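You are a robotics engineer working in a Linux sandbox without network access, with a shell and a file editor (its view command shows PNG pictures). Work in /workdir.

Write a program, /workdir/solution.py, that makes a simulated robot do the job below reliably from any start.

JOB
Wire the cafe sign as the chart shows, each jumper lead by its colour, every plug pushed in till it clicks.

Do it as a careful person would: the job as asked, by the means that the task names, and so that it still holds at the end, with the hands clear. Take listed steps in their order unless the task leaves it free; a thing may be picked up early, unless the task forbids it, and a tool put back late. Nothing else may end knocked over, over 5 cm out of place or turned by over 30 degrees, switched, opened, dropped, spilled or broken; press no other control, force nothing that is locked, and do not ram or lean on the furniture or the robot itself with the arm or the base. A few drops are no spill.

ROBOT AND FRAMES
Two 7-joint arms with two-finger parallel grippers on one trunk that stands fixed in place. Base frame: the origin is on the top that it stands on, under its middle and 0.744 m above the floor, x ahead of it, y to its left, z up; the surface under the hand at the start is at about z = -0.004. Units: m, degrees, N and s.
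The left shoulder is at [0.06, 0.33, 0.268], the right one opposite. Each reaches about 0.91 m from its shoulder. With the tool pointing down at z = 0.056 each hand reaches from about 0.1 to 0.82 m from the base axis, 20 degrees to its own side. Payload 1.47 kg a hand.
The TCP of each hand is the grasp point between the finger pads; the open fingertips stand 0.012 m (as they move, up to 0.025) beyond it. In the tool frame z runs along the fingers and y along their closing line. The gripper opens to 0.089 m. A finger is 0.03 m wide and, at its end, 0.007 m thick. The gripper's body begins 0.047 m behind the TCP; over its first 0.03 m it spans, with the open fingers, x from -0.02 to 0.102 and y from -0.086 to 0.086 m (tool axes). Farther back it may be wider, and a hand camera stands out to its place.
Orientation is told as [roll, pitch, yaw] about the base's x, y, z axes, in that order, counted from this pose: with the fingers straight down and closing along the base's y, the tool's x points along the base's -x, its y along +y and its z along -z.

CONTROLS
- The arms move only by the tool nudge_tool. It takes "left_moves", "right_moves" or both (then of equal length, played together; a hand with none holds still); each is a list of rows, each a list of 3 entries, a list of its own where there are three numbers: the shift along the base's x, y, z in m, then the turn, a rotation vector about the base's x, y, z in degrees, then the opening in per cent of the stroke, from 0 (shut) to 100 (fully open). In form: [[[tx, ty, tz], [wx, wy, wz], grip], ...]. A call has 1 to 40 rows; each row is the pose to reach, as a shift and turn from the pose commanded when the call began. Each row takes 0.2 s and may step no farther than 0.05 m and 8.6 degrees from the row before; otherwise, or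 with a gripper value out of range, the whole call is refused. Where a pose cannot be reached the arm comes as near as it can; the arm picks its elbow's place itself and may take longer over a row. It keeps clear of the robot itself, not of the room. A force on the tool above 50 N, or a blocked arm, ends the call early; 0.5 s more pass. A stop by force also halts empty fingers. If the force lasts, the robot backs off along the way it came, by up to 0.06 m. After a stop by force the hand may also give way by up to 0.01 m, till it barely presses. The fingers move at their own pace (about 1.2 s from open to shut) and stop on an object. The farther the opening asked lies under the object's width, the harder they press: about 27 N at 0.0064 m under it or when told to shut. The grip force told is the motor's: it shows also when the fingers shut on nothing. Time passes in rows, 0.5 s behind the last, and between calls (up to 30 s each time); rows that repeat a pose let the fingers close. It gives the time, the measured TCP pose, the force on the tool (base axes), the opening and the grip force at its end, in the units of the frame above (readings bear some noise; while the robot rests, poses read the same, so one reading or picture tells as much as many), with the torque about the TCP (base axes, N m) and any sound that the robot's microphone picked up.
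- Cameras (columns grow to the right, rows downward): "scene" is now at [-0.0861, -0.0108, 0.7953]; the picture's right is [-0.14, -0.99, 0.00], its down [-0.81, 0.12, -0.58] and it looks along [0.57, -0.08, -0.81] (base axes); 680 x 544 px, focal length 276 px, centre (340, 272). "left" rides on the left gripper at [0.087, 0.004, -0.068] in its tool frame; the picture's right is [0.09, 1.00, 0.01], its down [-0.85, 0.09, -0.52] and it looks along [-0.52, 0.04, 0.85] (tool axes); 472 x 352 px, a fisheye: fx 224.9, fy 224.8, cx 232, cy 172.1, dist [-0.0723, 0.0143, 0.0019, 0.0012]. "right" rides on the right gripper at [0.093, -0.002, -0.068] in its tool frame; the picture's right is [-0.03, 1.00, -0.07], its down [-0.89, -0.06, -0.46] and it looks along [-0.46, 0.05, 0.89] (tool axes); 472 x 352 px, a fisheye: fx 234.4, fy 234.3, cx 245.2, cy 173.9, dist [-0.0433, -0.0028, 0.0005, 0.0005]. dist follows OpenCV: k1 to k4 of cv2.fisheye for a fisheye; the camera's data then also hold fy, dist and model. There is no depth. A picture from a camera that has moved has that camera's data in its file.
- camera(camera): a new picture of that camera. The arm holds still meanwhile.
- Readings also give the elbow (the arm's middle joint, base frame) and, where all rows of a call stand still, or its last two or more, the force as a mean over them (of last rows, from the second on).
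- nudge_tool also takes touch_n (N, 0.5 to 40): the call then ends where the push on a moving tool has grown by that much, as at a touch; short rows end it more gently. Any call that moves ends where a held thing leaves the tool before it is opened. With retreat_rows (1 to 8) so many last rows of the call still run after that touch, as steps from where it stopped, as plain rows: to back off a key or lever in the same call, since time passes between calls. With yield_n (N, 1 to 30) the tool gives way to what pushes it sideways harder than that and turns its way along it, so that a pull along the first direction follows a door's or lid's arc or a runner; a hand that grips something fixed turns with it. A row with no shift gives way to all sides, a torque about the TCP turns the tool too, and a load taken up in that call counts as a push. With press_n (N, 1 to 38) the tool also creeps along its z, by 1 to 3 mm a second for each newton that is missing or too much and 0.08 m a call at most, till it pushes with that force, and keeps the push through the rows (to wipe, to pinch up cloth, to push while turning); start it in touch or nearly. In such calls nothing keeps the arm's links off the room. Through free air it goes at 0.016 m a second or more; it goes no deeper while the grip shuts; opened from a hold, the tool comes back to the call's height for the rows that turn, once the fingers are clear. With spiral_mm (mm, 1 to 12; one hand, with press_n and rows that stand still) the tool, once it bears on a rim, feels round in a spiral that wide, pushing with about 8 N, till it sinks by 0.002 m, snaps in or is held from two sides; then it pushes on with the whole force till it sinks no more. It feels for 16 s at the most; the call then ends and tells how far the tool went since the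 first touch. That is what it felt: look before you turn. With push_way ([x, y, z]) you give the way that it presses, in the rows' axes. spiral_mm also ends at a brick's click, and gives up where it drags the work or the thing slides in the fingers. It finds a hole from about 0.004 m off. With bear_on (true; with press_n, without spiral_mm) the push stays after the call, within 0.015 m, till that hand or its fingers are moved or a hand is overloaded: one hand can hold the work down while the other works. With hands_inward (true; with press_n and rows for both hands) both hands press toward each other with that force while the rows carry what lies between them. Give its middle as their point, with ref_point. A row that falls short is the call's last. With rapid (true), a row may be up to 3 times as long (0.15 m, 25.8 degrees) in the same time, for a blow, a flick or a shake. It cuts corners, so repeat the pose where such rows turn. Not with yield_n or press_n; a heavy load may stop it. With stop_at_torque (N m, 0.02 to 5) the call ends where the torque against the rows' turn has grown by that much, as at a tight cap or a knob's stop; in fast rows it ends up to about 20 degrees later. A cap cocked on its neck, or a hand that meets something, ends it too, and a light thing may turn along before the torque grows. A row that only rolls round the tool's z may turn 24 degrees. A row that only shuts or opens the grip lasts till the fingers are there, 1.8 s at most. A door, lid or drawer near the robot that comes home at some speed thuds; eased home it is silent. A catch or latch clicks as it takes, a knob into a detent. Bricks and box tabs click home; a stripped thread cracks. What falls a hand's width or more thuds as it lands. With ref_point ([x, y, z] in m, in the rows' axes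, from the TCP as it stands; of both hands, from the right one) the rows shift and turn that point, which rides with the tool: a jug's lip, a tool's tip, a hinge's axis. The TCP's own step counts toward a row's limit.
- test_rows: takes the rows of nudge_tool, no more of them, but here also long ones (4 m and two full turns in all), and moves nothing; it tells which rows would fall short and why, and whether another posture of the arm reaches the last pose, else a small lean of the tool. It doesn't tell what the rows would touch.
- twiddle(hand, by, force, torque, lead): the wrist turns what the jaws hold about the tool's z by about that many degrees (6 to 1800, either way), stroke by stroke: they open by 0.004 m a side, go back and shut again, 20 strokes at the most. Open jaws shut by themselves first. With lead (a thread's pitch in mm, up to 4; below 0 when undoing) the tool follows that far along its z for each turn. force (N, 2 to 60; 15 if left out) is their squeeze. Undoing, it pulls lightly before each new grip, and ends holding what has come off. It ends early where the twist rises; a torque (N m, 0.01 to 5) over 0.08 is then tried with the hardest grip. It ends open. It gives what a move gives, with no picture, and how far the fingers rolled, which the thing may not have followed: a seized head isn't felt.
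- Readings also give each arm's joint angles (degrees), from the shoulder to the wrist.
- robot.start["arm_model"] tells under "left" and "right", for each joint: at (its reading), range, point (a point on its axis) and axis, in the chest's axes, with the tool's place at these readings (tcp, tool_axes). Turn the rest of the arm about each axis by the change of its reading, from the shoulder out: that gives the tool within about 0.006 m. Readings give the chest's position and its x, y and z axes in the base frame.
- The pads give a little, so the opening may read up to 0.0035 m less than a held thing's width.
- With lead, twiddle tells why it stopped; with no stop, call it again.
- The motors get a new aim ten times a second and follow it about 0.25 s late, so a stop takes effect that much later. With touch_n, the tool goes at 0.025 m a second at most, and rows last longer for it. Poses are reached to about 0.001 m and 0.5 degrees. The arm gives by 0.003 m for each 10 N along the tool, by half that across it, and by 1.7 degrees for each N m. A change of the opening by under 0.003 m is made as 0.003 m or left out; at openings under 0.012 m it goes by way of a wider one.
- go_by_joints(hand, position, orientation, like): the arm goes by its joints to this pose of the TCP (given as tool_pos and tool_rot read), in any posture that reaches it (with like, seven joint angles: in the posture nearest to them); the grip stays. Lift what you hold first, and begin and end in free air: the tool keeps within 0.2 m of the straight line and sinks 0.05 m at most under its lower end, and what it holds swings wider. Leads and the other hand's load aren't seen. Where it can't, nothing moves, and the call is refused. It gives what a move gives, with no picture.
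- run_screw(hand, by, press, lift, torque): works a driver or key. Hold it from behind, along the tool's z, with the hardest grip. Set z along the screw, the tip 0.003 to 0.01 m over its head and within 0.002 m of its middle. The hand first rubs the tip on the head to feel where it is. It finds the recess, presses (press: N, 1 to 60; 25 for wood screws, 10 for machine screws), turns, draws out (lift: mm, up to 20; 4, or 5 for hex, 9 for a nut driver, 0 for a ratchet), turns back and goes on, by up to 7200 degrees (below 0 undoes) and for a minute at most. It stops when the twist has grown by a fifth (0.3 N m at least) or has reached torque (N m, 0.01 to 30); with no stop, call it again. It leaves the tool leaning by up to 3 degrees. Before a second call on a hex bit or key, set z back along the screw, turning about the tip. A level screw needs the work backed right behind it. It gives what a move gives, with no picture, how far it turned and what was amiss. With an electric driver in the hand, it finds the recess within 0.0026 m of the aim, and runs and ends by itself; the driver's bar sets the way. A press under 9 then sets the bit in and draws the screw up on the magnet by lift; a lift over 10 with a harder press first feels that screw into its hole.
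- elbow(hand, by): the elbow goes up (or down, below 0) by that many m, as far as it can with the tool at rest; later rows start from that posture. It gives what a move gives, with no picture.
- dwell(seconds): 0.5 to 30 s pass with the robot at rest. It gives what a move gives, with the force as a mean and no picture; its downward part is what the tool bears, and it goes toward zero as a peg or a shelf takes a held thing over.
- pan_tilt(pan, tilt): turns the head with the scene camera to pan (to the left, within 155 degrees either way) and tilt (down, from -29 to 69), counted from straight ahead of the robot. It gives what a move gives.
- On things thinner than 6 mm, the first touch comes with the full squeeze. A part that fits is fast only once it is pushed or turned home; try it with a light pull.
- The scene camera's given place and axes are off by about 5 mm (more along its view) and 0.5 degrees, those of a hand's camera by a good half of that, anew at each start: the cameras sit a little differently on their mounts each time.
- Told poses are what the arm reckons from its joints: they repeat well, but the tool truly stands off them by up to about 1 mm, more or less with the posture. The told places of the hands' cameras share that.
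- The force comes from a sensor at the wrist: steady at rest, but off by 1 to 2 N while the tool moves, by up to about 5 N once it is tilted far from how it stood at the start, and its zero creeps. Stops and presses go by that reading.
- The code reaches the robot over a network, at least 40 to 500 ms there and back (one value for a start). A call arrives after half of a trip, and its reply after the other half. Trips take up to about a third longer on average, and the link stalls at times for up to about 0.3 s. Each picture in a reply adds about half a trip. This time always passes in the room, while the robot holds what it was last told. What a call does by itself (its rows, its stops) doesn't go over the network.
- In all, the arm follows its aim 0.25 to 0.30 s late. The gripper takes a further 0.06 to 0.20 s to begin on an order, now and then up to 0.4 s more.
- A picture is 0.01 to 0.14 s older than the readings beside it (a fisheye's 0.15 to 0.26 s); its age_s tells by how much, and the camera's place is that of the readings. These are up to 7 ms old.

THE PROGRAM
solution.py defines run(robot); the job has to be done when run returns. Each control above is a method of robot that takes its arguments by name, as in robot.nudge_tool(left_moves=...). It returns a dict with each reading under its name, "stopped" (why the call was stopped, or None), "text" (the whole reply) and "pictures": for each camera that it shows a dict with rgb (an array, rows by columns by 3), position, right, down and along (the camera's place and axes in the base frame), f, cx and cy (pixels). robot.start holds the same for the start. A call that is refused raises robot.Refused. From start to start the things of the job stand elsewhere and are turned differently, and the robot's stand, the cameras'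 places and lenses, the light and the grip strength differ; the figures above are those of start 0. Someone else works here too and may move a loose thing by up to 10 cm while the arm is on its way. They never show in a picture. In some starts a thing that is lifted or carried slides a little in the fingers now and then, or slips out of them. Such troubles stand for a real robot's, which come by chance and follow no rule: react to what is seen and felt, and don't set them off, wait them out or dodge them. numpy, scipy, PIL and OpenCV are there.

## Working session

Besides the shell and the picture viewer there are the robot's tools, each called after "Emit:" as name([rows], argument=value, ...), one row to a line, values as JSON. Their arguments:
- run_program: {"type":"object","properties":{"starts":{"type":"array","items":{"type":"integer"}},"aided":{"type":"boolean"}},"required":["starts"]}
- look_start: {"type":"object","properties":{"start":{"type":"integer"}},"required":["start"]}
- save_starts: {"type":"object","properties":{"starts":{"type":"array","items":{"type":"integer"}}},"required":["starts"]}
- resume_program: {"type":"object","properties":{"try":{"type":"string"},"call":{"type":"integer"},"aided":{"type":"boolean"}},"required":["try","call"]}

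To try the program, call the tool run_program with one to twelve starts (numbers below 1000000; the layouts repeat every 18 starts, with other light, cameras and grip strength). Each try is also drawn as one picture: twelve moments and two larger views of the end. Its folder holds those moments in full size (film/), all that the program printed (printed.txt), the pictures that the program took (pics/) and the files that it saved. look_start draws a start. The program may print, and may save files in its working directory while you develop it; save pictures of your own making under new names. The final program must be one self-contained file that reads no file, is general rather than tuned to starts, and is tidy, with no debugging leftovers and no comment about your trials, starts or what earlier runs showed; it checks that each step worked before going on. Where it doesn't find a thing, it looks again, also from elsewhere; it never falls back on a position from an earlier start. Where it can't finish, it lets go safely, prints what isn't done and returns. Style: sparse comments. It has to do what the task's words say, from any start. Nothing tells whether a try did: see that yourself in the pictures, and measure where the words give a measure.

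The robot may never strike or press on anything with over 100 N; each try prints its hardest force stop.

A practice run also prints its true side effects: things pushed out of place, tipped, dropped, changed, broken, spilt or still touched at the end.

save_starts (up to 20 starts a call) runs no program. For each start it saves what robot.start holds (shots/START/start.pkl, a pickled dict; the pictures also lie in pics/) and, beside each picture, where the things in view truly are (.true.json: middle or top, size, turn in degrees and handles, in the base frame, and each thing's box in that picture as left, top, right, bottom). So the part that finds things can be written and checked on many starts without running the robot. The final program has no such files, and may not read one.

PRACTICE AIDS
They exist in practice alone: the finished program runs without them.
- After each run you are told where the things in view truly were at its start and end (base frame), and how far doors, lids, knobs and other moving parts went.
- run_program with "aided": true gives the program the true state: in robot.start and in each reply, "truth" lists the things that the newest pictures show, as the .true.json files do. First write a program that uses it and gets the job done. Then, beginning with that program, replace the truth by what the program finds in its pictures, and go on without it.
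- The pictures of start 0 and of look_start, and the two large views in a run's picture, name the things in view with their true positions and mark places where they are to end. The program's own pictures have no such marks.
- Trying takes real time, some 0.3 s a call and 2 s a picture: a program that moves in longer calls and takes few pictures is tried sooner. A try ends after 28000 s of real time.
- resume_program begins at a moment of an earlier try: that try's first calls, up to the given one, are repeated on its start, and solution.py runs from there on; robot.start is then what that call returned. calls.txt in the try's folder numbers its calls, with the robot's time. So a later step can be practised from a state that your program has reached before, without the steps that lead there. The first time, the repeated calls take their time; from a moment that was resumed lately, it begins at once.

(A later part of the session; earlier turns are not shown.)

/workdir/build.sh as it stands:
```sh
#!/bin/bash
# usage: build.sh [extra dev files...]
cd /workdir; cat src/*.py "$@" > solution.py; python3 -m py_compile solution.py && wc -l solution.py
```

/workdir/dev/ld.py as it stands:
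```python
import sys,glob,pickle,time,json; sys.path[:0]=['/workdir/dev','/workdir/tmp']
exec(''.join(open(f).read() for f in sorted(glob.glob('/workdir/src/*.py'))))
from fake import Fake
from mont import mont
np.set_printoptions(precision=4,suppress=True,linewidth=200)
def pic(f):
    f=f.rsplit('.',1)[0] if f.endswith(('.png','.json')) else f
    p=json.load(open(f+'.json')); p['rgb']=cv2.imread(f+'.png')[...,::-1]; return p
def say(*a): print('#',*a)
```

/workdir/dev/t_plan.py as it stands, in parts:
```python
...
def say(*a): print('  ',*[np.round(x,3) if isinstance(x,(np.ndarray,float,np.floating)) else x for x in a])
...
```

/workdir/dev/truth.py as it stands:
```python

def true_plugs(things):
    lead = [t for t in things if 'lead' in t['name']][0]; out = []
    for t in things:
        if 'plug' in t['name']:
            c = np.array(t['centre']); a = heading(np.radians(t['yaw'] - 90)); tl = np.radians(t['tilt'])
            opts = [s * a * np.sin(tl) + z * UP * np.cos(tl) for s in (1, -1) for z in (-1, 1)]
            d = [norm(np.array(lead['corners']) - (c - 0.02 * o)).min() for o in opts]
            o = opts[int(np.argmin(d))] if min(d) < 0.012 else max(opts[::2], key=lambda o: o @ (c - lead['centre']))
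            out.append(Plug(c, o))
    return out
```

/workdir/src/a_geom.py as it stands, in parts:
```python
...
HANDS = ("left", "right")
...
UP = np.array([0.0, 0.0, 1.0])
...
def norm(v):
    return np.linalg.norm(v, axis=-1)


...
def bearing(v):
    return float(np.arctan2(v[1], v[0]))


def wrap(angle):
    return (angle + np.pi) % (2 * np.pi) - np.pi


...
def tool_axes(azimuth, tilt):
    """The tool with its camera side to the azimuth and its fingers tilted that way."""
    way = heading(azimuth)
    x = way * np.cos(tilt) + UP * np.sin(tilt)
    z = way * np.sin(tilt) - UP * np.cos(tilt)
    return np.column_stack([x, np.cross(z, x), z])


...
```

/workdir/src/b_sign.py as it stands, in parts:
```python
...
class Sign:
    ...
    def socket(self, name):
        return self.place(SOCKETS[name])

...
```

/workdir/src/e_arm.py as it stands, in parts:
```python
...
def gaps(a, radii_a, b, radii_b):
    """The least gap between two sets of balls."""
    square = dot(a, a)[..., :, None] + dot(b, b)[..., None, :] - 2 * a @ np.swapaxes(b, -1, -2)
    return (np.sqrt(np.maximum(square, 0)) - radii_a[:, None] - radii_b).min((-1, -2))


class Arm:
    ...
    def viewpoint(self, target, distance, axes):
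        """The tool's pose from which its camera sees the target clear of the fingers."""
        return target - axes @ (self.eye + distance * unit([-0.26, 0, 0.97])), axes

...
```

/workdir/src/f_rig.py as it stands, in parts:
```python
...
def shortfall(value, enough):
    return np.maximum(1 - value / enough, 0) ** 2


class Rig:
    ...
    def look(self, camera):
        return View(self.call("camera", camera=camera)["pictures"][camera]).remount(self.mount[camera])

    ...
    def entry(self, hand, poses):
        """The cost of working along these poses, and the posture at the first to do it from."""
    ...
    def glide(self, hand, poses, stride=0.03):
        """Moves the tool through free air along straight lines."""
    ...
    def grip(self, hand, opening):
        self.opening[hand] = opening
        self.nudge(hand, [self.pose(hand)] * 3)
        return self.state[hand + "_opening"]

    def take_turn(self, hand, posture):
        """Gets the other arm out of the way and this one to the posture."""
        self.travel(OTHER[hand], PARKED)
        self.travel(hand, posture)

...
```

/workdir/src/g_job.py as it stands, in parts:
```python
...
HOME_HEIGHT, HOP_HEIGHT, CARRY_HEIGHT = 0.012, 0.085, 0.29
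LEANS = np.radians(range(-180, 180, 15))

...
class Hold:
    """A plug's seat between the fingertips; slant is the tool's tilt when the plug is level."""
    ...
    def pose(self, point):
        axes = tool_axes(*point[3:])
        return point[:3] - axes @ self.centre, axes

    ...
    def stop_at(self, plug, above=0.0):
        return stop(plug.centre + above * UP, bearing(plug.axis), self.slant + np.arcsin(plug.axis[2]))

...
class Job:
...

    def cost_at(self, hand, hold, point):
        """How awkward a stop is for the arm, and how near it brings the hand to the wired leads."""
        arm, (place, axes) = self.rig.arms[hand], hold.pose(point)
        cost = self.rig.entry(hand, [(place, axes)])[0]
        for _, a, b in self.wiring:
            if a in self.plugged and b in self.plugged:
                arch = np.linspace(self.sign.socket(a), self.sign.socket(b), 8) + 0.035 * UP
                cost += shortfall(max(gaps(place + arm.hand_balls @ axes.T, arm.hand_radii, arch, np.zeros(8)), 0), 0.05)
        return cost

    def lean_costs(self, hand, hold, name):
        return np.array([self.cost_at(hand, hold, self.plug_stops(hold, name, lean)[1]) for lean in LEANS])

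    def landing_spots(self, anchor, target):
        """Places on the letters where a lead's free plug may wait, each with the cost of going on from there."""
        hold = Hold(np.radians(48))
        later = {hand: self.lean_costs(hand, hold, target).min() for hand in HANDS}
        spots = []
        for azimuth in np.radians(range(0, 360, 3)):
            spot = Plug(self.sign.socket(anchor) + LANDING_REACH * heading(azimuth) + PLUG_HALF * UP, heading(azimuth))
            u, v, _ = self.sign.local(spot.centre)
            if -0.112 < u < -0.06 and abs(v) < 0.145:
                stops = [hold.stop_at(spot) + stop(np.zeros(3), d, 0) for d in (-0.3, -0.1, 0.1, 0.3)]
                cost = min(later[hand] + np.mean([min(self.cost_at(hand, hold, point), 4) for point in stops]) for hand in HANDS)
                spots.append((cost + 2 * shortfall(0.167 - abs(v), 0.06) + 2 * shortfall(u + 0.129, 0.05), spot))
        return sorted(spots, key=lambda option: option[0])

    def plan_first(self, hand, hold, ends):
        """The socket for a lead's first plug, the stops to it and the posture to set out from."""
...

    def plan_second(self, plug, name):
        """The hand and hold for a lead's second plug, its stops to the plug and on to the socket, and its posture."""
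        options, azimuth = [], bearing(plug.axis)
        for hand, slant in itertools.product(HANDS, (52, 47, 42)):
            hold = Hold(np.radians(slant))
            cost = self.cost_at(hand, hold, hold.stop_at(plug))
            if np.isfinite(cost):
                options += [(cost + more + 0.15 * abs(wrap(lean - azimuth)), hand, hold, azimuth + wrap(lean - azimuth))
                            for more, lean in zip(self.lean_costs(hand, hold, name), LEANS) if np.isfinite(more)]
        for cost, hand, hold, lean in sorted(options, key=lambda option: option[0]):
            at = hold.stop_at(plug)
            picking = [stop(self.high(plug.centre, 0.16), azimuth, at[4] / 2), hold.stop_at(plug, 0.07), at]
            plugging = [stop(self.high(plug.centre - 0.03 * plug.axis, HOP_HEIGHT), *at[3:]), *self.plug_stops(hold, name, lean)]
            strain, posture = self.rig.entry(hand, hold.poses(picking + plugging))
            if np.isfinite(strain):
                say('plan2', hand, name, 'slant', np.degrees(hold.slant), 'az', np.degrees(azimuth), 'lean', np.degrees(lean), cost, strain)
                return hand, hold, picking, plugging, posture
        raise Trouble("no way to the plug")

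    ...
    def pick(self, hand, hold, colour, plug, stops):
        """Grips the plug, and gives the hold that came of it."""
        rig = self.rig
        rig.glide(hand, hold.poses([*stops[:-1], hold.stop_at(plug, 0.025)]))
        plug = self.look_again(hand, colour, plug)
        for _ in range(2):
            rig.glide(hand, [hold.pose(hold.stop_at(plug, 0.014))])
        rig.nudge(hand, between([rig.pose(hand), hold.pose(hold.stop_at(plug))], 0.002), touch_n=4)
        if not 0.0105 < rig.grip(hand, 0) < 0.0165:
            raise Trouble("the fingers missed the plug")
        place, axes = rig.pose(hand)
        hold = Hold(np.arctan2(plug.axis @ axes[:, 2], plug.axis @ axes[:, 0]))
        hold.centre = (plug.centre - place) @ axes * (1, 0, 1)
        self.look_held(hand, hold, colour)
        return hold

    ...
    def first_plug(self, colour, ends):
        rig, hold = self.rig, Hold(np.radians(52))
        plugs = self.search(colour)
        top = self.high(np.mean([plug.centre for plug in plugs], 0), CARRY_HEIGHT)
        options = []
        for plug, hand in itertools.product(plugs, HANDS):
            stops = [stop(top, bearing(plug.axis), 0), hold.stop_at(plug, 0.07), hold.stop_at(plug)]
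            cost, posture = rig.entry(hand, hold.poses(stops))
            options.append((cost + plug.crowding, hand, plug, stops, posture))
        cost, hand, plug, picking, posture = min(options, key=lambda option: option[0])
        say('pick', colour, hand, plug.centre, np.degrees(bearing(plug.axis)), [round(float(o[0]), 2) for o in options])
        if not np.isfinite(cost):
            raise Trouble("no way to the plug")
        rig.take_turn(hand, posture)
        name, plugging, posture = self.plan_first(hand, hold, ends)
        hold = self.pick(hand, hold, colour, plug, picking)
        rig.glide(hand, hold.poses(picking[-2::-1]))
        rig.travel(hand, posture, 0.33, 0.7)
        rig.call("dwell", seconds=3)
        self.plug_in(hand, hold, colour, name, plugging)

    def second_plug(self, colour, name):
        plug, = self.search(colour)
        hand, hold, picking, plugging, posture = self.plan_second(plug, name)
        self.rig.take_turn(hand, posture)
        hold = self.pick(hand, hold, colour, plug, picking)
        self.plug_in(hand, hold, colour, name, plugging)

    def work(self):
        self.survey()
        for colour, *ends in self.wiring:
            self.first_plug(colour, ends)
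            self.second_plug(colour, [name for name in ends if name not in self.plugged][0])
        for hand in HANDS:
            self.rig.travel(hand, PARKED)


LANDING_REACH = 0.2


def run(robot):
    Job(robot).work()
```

View /workdir/tmp/a.png

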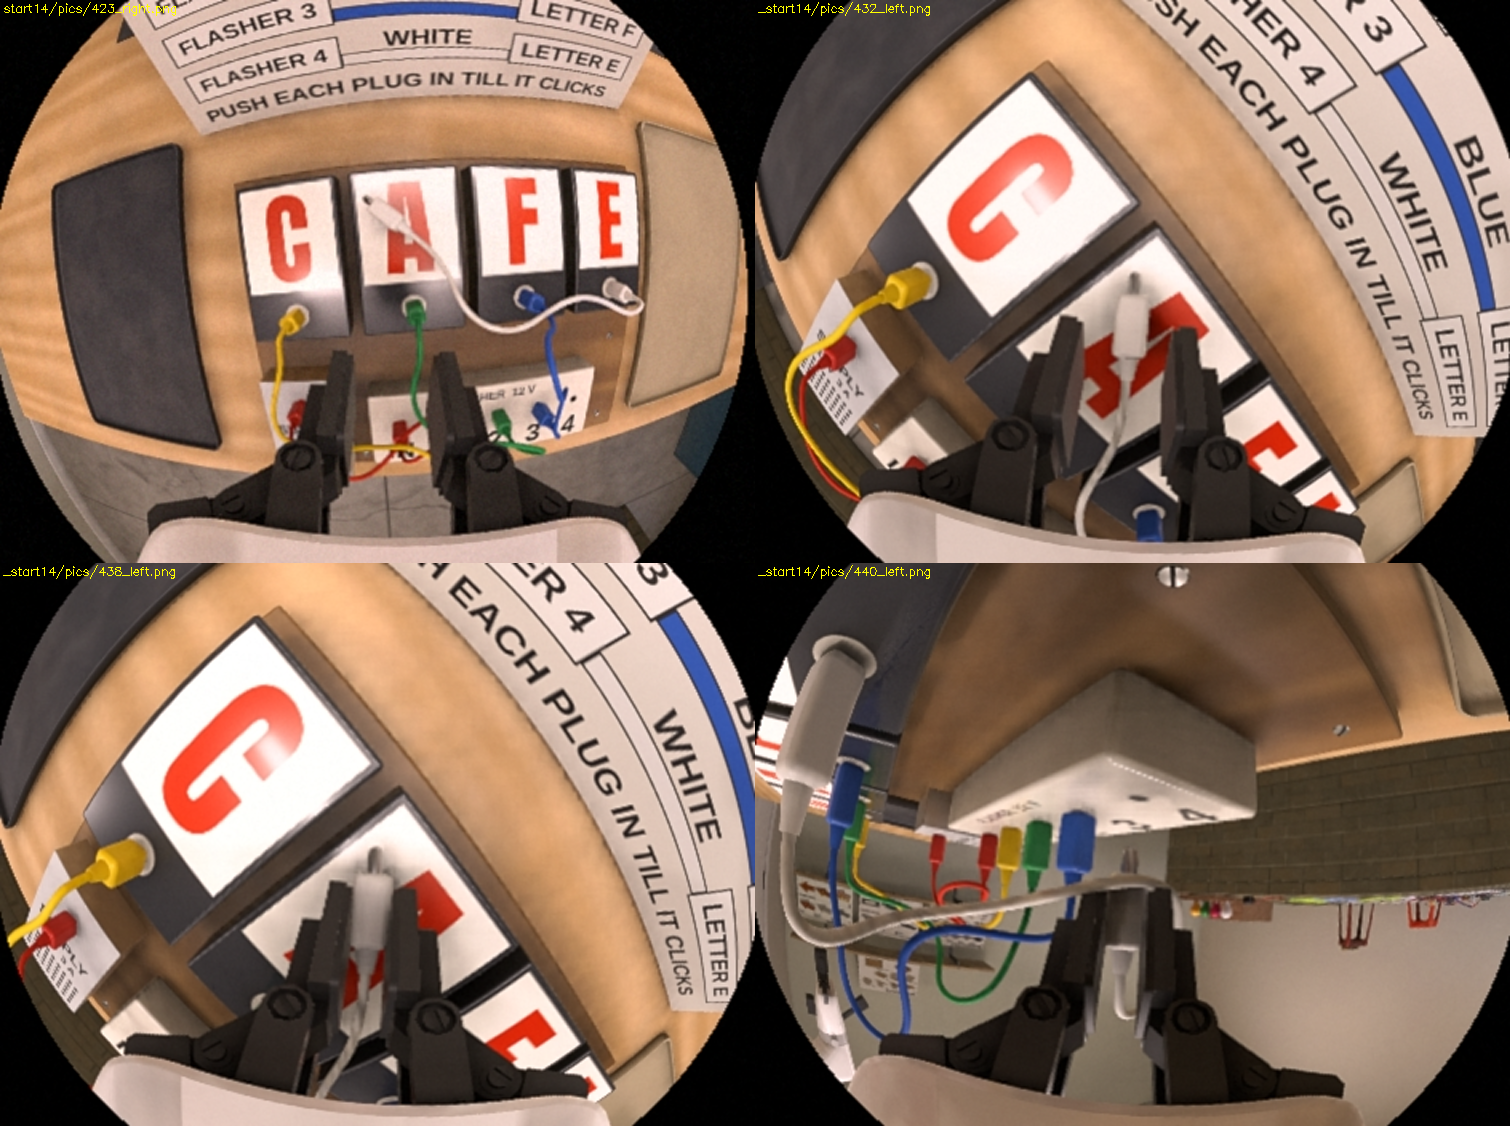

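View /workdir/runs/013_start14/film.png

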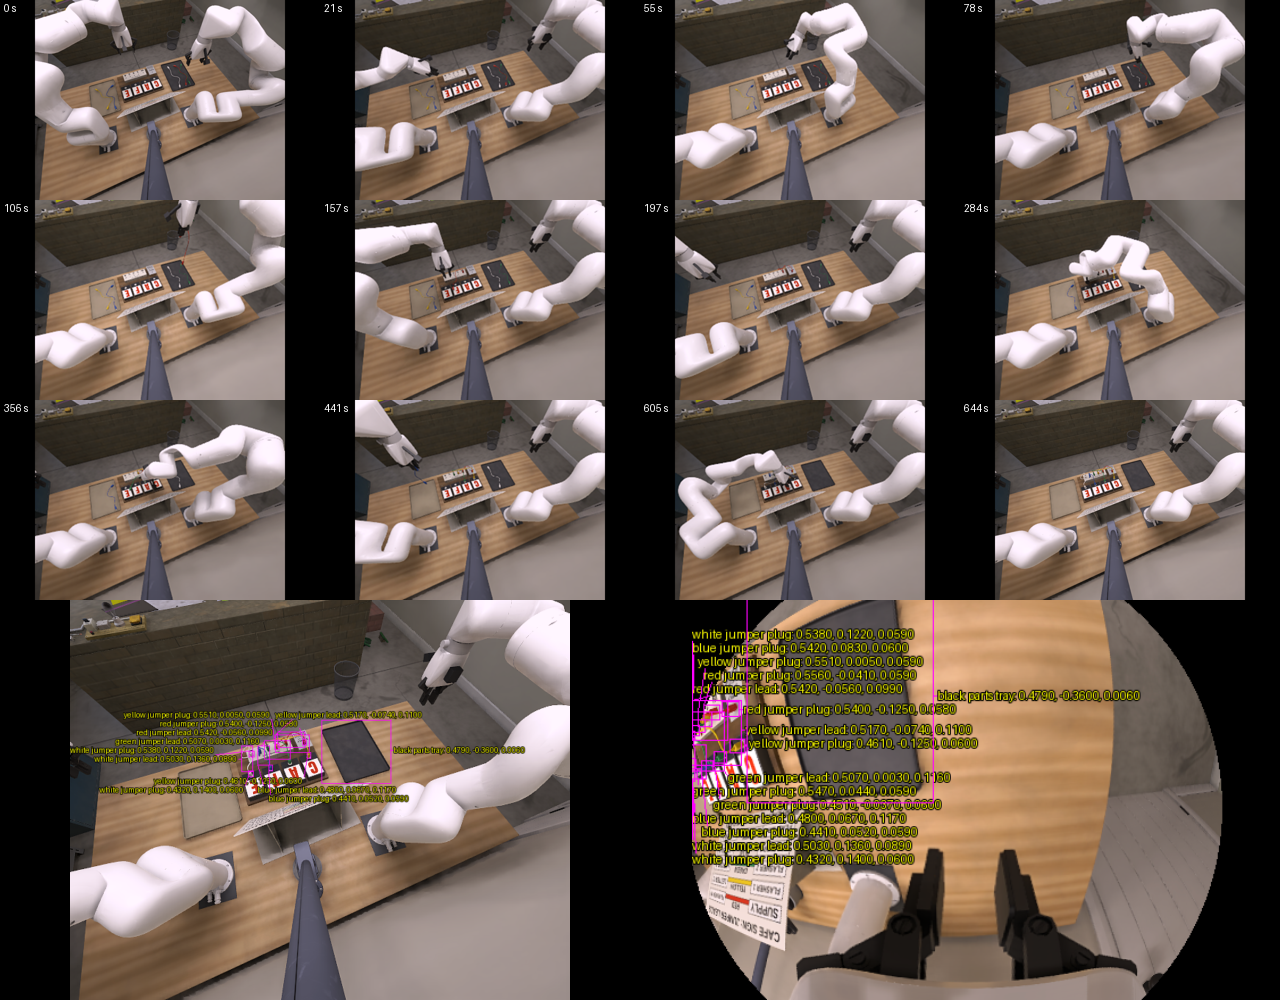

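```bash
cd /workdir && cat src/b_sign.py; sed -n 1,60p src/e_arm.py; grep -n -A8 "def viewpoint" src/e_arm.py; cat dev/t_plan.py dev/fake.py
```

```text
# ---------------------------------------------------------------- the sign

LETTER_ROW = {"C": -0.1296, "A": -0.0432, "F": 0.0432, "E": 0.1296}
FLASHER_ROW = {"IN": -0.0600, "1": -0.0149, "2": 0.0236, "3": 0.0620, "4": 0.1005}
SOCKETS = {"SUPPLY": (0.0470, -0.1396, 0),
           **{"FLASHER " + name: (0.0709, v, 0) for name, v in FLASHER_ROW.items()},
           **{"LETTER " + name: (-0.0300, v, 0) for name, v in LETTER_ROW.items()}}
SIGN_HEIGHT = 0.0475
# Lowest and highest corner in the sign's frame.
BLOCKS = {"base": ((-0.139, -0.182, -SIGN_HEIGHT), (0.139, 0.182, -0.030)),
          "letters": ((-0.129, -0.167, -SIGN_HEIGHT), (-0.012, 0.167, 0)),
          "flasher": ((0.042, -0.084, -SIGN_HEIGHT), (0.113, 0.121, 0)),
          "supply": ((0.022, -0.171, -SIGN_HEIGHT), (0.127, -0.104, 0))}


class Sign:
    """The sign's board: the middle of its top, its turn and its size."""

    def __init__(self, origin, yaw, scale=1.0):
        self.origin, self.yaw, self.scale = np.array(origin, float), yaw, scale
        self.axes = turn(yaw * UP)

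    def place(self, local):
        return self.origin + self.scale * np.asarray(local, float) @ self.axes.T

    def local(self, point):
        return (point - self.origin) @ self.axes / self.scale

    def socket(self, name):
        return self.place(SOCKETS[name])

    def boxes(self):
        return [(self.place(np.add(low, high) / 2), self.axes, self.scale * np.subtract(high, low) / 2)
                for low, high in BLOCKS.values()]


def sign_shade(u, v):
    """How light the sign's top is at these places of its frame."""
    def within(name):
        low, high = BLOCKS[name]
        return (u > low[0]) & (u < high[0]) & (v > low[1]) & (v < high[1])

    shade = np.full(u.shape, 0.2, np.float32)
    shade[within("flasher")] = 0.8
    shade[within("supply")] = 0.7
    for middle in LETTER_ROW.values():
        shade[(abs(u + 0.087) < 0.040) & (abs(v - middle) < 0.0355)] = 1.0
        shade[(abs(u + 0.087) < 0.031) & (abs(v - middle) < 0.014)] = 0.45
        shade[np.hypot(u + 0.030, v - middle) < 0.009] = 0.9
    return shade


def find_sign(view, table=-0.005):
    """The sign's rough place in one picture, and how well it matches."""
    step = 0.003
    best = (-1.0, None)
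    pattern = sign_shade(*np.meshgrid(np.arange(-45, 42) * step, np.arange(-58, 59) * step, indexing="ij"))
    pattern = blur(pattern, 0.8)
    rows, columns = np.arange(-105, 106) * step, np.arange(-150, 151) * step
    for yaw in np.radians(np.arange(-36, 36.1, 1.5)):
        grid = lattice(np.array([0.48, 0, table + SIGN_HEIGHT]), heading(yaw), heading(yaw + np.pi / 2), rows, columns)
        match = cv2.matchTemplate(view.sample(grid).min(-1), pattern, cv2.TM_CCOEFF_NORMED)
        _, score, _, (j, i) = cv2.minMaxLoc(match)
        if score > best[0]:
            best = (score, Sign(grid[i + 45, j + 58], yaw))
    return best[1], best[0]



def dark_dots(view, sign):
    """The places of hole-sized dark dots in the plane of the sign's top."""
    step = 0.0006
    grid = lattice(sign.origin, *sign.axes.T[:2], np.arange(-0.15, 0.19, step), np.arange(-0.26, 0.26, step))
    disc = blur(np.float32(np.hypot(*np.mgrid[-11:12, -11:12]) * step > 0.003), 1.6)
    match = cv2.matchTemplate(np.pad(view.sample(grid).mean(-1), 11, "edge"), disc, cv2.TM_CCOEFF_NORMED)
    i, j = np.nonzero(((match == ndimage.maximum_filter(match, 9)) & (match > 0.6) & view.sees(grid, 6))[1:-1, 1:-1])
    i, j = i + 1, j + 1
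    dots = grid[i, j]
    for (di, dj), axis in zip(((1, 0), (0, 1)), sign.axes.T):
        before, after = match[i - di, j - dj], match[i + di, j + dj]
        dots += np.outer(step * (after - before) / (4 * match[i, j] - 2 * before - 2 * after + 1e-9), axis)
    return dots


def spot_holes(view, sign):
    """The pixels of the sockets' holes that a picture shows, by name."""
    dots = dark_dots(view, sign)
    if len(dots) < 5:
        return {}
    rays = sign.place(list(SOCKETS.values())) - view.eye
    due = view.eye + rays * (dots[0, 2] - view.eye[2]) / rays[:, 2:]
    seen, due = dots @ (1, 1j, 0), due @ (1, 1j, 0)
    best = (0, None, None)
    for a, b in itertools.combinations(due, 2):
        stretch = (seen[None, :] - seen[:, None]) / (b - a)
        for i, j in zip(*np.nonzero(abs(stretch - 1) < 0.13)):
            miss = abs((seen[i] + stretch[i, j] * (due - a))[:, None] - seen)
            score = np.maximum(1 - (miss.min(1) / 0.003) ** 2, 0).sum()
            if score > best[0]:
                best = (score, miss.argmin(1), miss.min(1))
    if best[0] < 4.5:
        return {}
    return {name: view.pixel(dots[k]) for name, k, miss in zip(SOCKETS, *best[1:]) if miss < 0.0025}


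def fit_sign(sign, sightings):
    """The sign's place and the error of a camera's mount, from that camera's views and their holes."""
    def moved(x):
        return Sign(sign.origin + x[:3], sign.yaw + x[3], sign.scale + x[4])

    def misses(x):
        rows = [x / np.array([0.02] * 3 + [0.05] * 2 + [0.003] * 3 + [0.006] * 3 + [0.0002] * 3 * len(sightings))]
        for (view, holes), sag in zip(sightings, x[11:].reshape(-1, 3)):
            places = moved(x).place([SOCKETS[name] for name in holes]) + sag
            rows.append((view.remount(x[5:11]).pixel(places) - list(holes.values())).ravel() / 0.15)
        return np.concatenate(rows)

    fit = least_squares(misses, np.zeros(11 + 3 * len(sightings)), x_scale=0.003)
    fit = least_squares(misses, fit.x, x_scale=0.003, loss="soft_l1", f_scale=2)
    return moved(fit.x), fit.x[5:11], np.abs(fit.x[11:]).max()

# ---------------------------------------------------------------- the arms

def spin(axis, angles):
    k = np.cross(np.eye(3), axis)
    return np.eye(3) + np.sin(angles)[:, None, None] * k + (1 - np.cos(angles))[:, None, None] * (k @ k)


def dot(a, b):
    return (a * b).sum(-1)


def twists(axes):
    """For a chain of square axes, the angle at each between its two neighbours."""
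    before, at, after = axes[..., :-2, :], axes[..., 1:-1, :], axes[..., 2:, :]
    return np.arctan2(dot(np.cross(before, after), at), dot(before, after))


def gaps(a, radii_a, b, radii_b):
    """The least gap between two sets of balls."""
    square = dot(a, a)[..., :, None] + dot(b, b)[..., None, :] - 2 * a @ np.swapaxes(b, -1, -2)
    return (np.sqrt(np.maximum(square, 0)) - radii_a[:, None] - radii_b).min((-1, -2))


class Arm:
    """One arm's joints and bulk."""

    def __init__(self, hand, start):
        model = start["arm_model"][hand]
        chest, frame = np.array(start["chest position"]), np.array(start["chest axes"])
        self.mirror = -SIDE[hand]
        self.zero = np.radians(model["at"])
        self.low, self.high = np.radians(model["range"]).T
        self.low[0] = 0  # beyond this the shoulder's housing swings in toward the chart
        self.points = chest + np.array(model["point"]) @ frame
        self.axes = unit(np.array(model["axis"]) @ frame)
        self.tcp = chest + np.array(model["tcp"]) @ frame
        self.tool = (np.array(model["tool_axes"]) @ frame).T
        view = View(start["pictures"][hand])
        place, axes = told_pose(start, hand)
        self.eye, self.sight = (view.eye - place) @ axes, axes.T @ view.axes
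        self._shape_links()
        self._shape_hand()

    def _shape_links(self):
        a = self.axes * self.mirror
        shoulder, elbow, wrist, flange = self.points[[1, 3, 5, 6]]
        capsules = [
            (0, shoulder - 0.2 * UP, shoulder, 0.06, 4),
            (1, shoulder + 0.08 * a[1], shoulder + 0.08 * a[1] + 0.13 * a[2], 0.05, 3),
            (1, shoulder + 0.025 * a[1] + 0.115 * a[2], shoulder - 0.01 * a[1] + 0.11 * a[2], 0.056, 2),
            (2, shoulder + 0.17 * a[2], elbow, 0.053, 3),
            (3, elbow - 0.065 * a[3], wrist - 0.28 * a[4] - 0.07 * a[3], 0.052, 3),
            (3, wrist - 0.27 * a[4], wrist - 0.16 * a[4], 0.053, 3),
            (4, wrist - 0.12 * a[4] - 0.03 * a[5], wrist - 0.07 * a[5], 0.043, 3),
            (5, wrist - 0.02 * a[5], (wrist + flange) / 2 - 0.04 * a[6], 0.045, 2),
            (5, flange - 0.11 * a[6], flange - 0.02 * a[6], 0.042, 3)]
        self.link = np.concatenate([[link] * n for link, _, _, _, n in capsules])
        self.balls = np.concatenate([np.linspace(p, q, n) for _, p, q, _, n in capsules])
        self.radii = np.concatenate([[r] * n for _, _, _, r, n in capsules])
116:    def viewpoint(self, target, distance, axes):
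117-        """The tool's pose from which its camera sees the target clear of the fingers."""
118-        return target - axes @ (self.eye + distance * unit([-0.26, 0, 0.97])), axes
119-
120-    def _axes_at(self, place, axes, swivel, roll):
121-        """The joints' axes for a swivel of the elbow and a roll of the wrist about the tool."""
122-        a = self.axes * self.mirror
123-        shoulder, elbow, wrist = self.points[[1, 3, 5]]
124-        upper, fore, z = elbow - shoulder, wrist - elbow, axes[:, 2]
exec(open('/workdir/dev/ld.py').read()); exec(open('/workdir/dev/truth.py').read())
def say(*a): print('  ',*[np.round(x,3) if isinstance(x,(np.ndarray,float,np.floating)) else x for x in a])
W=[('red','SUPPLY','FLASHER IN')]+[(c,'FLASHER '+n,'LETTER '+l) for c,n,l in zip(['yellow','green','blue','white'],'1234','CAFE')]
for n in map(int,sys.argv[1:]):
    f=Fake(globals(),n); job=Job(f); sc=View(f.start['pictures']['scene']); job.sign=find_sign(sc)[0]; job.chart=find_chart(sc)[0]
    job.signs={h:job.sign for h in HANDS}; job.wiring=W; job.refurnish(); t=time.time()
    print(n,job.sign.origin,np.degrees(job.sign.yaw))
    for h in HANDS: job.rig.travel(h,PARKED)
    for c,*ends in W:
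        h='left' if c in('yellow','blue') else 'right'
        try: job.plan_first(h,Hold(np.radians(52)),ends)
        except Trouble as e: print(c,e)
        job.plugged+=ends; job.refurnish()
    print(time.time()-t)
import pickle, numpy as np
class Fake:
    """kinematic stand-in for planning tests"""
    class Refused(Exception): pass
    def __init__(s, G, n):
        s.G = G; s.start = pickle.load(open(f'/workdir/shots/{n}/start.pkl', 'rb')); s.st = dict(s.start)
        s.arms = {h: G['Arm'](h, s.start) for h in ('left', 'right')}; s.calls = 0
    def setq(s, h, q):
        (p,), (R,) = s.arms[h].pose(q)
        s.st[h+'_tool_pos'] = p.tolist(); s.st[h+'_tool_rot'] = s.G['Rotation'].from_matrix(R @ s.G['TOOL_DOWN']).as_euler('xyz', degrees=True).tolist(); s.st[h+'_joint angles'] = np.degrees(q).tolist()
    def go_by_joints(s, hand, position, orientation, like):
        s.calls += 1; s.setq(hand, np.radians(like)); return dict(s.st)
    def nudge_tool(s, **kw):
        s.calls += 1
        for h in ('left', 'right'):
            if h+'_moves' in kw:
                p, R = s.G['told_pose'](s.st, h)
                poses = [(p+r[0], s.G['turn'](np.radians(r[1])) @ R) for r in kw[h+'_moves']]
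                s.setq(h, s.arms[h].follow(np.radians(s.st[h+'_joint angles'])[None], poses)[-1, 0])
        return dict(s.st)
    def dwell(s, **kw): return dict(s.st)
    def camera(s, **kw): return dict(s.st)
```

```bash
cd /workdir && grep -h "cpu\|# plan" runs/013_start14/trace.txt | cut -c1-150; python3 - <<'E'
import re
p='src/g_job.py'; s=open(p).read()
s=s.replace('''    def cost_at(self, hand, hold, point):
        """How awkward a stop is for the arm, and how near it brings the hand to the wired leads."""
        arm, (place, axes) = self.rig.arms[hand], hold.pose(point)
        cost = self.rig.entry(hand, [(place, axes)])[0]
        for _, a, b in self.wiring:
            if a in self.plugged and b in self.plugged:
                arch = np.linspace(self.sign.socket(a), self.sign.socket(b), 8) + 0.035 * UP
                cost += shortfall(max(gaps(place + arm.hand_balls @ axes.T, arm.hand_radii, arch, np.zeros(8)), 0), 0.05)
        return cost
''','''    def arches(self):
        """Points along each lead that is wired."""
        angles = np.linspace(0, np.pi, 12)[:, None]
        for _, *ends in self.wiring:
            if all(name in self.plugged for name in ends):
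                a, b = map(self.sign.socket, ends)
                yield (a + b) / 2 + (a - b) / 2 * np.cos(angles) + (0.035 + 0.07 * np.sin(angles)) * UP

    def cost_at(self, hand, hold, point):
        """How awkward a stop is for the arm, and how near it brings the hand to the wired leads."""
        arm, (place, axes) = self.rig.arms[hand], hold.pose(point)
        balls = place + arm.hand_balls @ axes.T
        near = [shortfall(max(gaps(balls, arm.hand_radii, arch, np.zeros(1)), 0), 0.05) for arch in self.arches()]
        return self.rig.entry(hand, [(place, axes)])[0] + sum(near)

    def hop_costs(self, plug, anchor, target):
        """The turns, either way round, that take a lead's second plug to each lean, and how they tangle the leads."""
        anchor, target = self.sign.socket(anchor), self.sign.socket(target)
        turns = (LEANS - bearing(plug.axis)) % (2 * np.pi) - np.array([[0], [2 * np.pi]])
        outward = bearing(plug.centre - anchor)
        wound = wrap(outward - bearing(plug.axis)) + wrap(bearing(target - anchor) - outward) - turns
        way = np.linspace(plug.centre, target, 20)[:, None]
        crossing = sum(shortfall(norm((way - arch)[..., :2]).min(), 0.035) for arch in self.arches())
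        return turns, 0.15 * abs(turns) + 3 * np.maximum(abs(wound) - 1.8, 0) ** 2 + 2 * crossing
''')
s=s.replace('''        later = {hand: self.lean_costs(hand, hold, target).min() for hand in HANDS}
''','''        later = {hand: self.lean_costs(hand, hold, target) for hand in HANDS}
''')
s=s.replace('''                cost = min(later[hand] + np.mean([min(self.cost_at(hand, hold, point), 4) for point in stops]) for hand in HANDS)
''','''                hops = self.hop_costs(spot, anchor, target)[1]
                cost = min((later[hand] + hops).min() + np.mean([min(self.cost_at(hand, hold, point), 4) for point in stops])
                           for hand in HANDS)
''')
s=s.replace('''    def plan_second(self, plug, name):''','''    def plan_second(self, plug, anchor, name):''')
s=s.replace('''        options, azimuth = [], bearing(plug.axis)
        for hand, slant in itertools.product(HANDS, (52, 47, 42)):
            hold = Hold(np.radians(slant))
            cost = self.cost_at(hand, hold, hold.stop_at(plug))
            if np.isfinite(cost):
                options += [(cost + more + 0.15 * abs(wrap(lean - azimuth)), hand, hold, azimuth + wrap(lean - azimuth))
                            for more, lean in zip(self.lean_costs(hand, hold, name), LEANS) if np.isfinite(more)]
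''','''        options, azimuth = [], bearing(plug.axis)
        turns, hops = self.hop_costs(plug, anchor, name)
        for hand, slant in itertools.product(HANDS, (52, 47, 42)):
            hold = Hold(np.radians(slant))
            costs = self.cost_at(hand, hold, hold.stop_at(plug)) + hops
            if np.isfinite(costs).any():
                costs += self.lean_costs(hand, hold, name)
                options += [(cost, hand, hold, azimuth + by) for cost, by in zip(costs.flat, turns.flat) if np.isfinite(cost)]
''')
s=s.replace('''    def second_plug(self, colour, name):
        plug, = self.search(colour)
        hand, hold, picking, plugging, posture = self.plan_second(plug, name)
        self.rig.take_turn(hand, posture)
''','''    def side_views(self, hand, plug):
        """Close pictures of a plug from either side."""
        rig, views = self.rig, []
        for side in (1, -1):
            options = []
            for off, (flip, tilt) in itertools.product((0, -25, 25, -50, 50), ((0, -20), (0, -8), (180, 45))):
                axes = tool_axes(bearing(plug.axis) + np.radians(side * (90 + off) + flip), np.radians(tilt))
                low = rig.arms[hand].viewpoint(plug.centre, 0.19, axes)
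                high = (self.high(low[0], 0.15), axes)
                cost, posture = rig.entry(hand, [high, low])
                balls = low[0] + rig.arms[hand].hand_balls @ axes.T
                cost += sum(3 * shortfall(max(gaps(balls, rig.arms[hand].hand_radii, arch, np.zeros(1)), 0), 0.04) for arch in self.arches())
                options.append((cost + abs(off) / 50 + (tilt == -8) / 2, posture, high, low))
            cost, posture, high, low = min(options, key=lambda option: option[0])
            if np.isfinite(cost):
                rig.take_turn(hand, posture)
                rig.glide(hand, [low] * 3)
                views.append(rig.look(hand))
                say('side view', side, cost)
                rig.glide(hand, [high])
        return views

    def second_plug(self, colour, anchor, name):
        plug, = self.search(colour)
        hand, hold, picking, plugging, posture = self.plan_second(plug, anchor, name)
        self.side_views(hand, plug)
        self.rig.take_turn(hand, posture)
''')
s=s.replace('''        rig.take_turn(hand, posture)
        name, plugging, posture = self.plan_first(hand, hold, ends)
''','''        self.side_views(hand, plug)
        rig.take_turn(hand, posture)
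        name, plugging, posture = self.plan_first(hand, hold, ends)
''')
s=s.replace('''            self.second_plug(colour, [name for name in ends if name not in self.plugged][0])''','''            self.second_plug(colour, *sorted(ends, key=lambda name: name not in self.plugged))''')
s=s.replace("0.0105 < rig.grip(hand, 0) < 0.0165","0.0105 < rig.grip(hand, 0) < 0.02")
s=s.replace("\n\nLANDING_REACH = 0.2\n","").replace("LEANS = np.radians(range(-180, 180, 15))","LANDING_REACH = 0.2\nLEANS = np.radians(range(-180, 180, 15))")
open(p,'w').write(s)
E
tail -8 src/g_job.py; python3 dev/t_plan.py 14 0 9
```

```text
# plan right FLASHER IN lean -75.0 spot [-0.0799, 0.0635, 0.0058] 147.0 0.829 0.4812
# plan2 left SUPPLY slant 47.0 az -180.0 lean -150.0 0.9323 0.9372
# plan left LETTER C lean -150.0 spot [-0.0695, 0.0612, 0.0058] 108.0 1.2874 0.3754
# plan2 right FLASHER 1 slant 52.0 az 132.0 lean 135.0 0.9353 0.4572
# plan right LETTER A lean -165.0 spot [-0.0892, 0.1425, 0.0058] 114.0 1.9838 2.1475
# plan2 left FLASHER 2 slant 42.0 az 158.0 lean 105.0 0.9606 2.5641
# plan left FLASHER 3 lean 75.0 spot [-0.1075, -0.0163, 0.0058] -150.0 1.9845 0.4431
# plan2 right LETTER F slant 47.0 az 163.0 lean 165.0 1.7043 0.4181
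# plan right LETTER E lean 150.0 spot [-0.1008, -0.0519, 0.0058] -105.0 2.7117 0.4124
# plan2 left FLASHER 4 slant 42.0 az -127.0 lean -225.0 0.8694 0.5017
# cpu 18.4641
            self.first_plug(colour, ends)
            self.second_plug(colour, *sorted(ends, key=lambda name: name not in self.plugged))
        for hand in HANDS:
            self.rig.travel(hand, PARKED)


def run(robot):
    Job(robot).work()
14 [0.4725 0.0143 0.0425] 6.000000000000001
   plan right SUPPLY lean -75.0 spot [-0.062  0.028  0.006] 129.0 0.71 0.302
   plan left LETTER C lean -150.0 spot [-0.061  0.068  0.006] 105.0 1.182 0.341
   plan right LETTER A lean -165.0 spot [-0.102  0.144  0.006] 117.0 2.544 2.732
   plan left FLASHER 3 lean 60.0 spot [-0.112  0.143  0.006] 162.0 2.536 0.324
   plan right FLASHER 4 lean 150.0 spot [-0.102  0.001  0.006] -144.0 4.122 0.678
7.097024440765381
0 [ 0.519  -0.048   0.0425] 0.0
   plan right FLASHER IN lean -90.0 spot [-0.078  0.074  0.006] 138.0 1.01 0.306
   plan left FLASHER 1 lean 90.0 spot [-0.097 -0.124  0.006] -147.0 1.777 0.719
   plan right LETTER A lean -165.0 spot [-0.102  0.144  0.006] 111.0 2.742 1.848
   plan left FLASHER 3 lean 75.0 spot [-0.112 -0.019  0.006] -156.0 3.55 0.416
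   plan right FLASHER 4 lean 135.0 spot [-0.102  0.     0.006] -150.0 4.215 1.296
6.99467134475708
9 [0.4513 0.1048 0.0425] 9.0
   plan right FLASHER IN lean -75.0 spot [-0.078  0.074  0.006] 147.0 0.859 0.491
   plan left LETTER C lean -120.0 spot [-0.061  0.068  0.006] 108.0 0.803 0.479
   plan right LETTER A lean -105.0 spot [-0.102  0.144  0.006] 120.0 3.231 2.875
   plan left FLASHER 3 lean 45.0 spot [-0.112  0.143  0.006] 165.0 2.879 0.42
   plan right FLASHER 4 lean 165.0 spot [-0.102  0.     0.006] -141.0 4.919 1.012
7.508096218109131
```

```bash
cd /workdir && ./build.sh dev/truth.py dev/aid.py dev/hooks.py
```

```text
1101 solution.py
```

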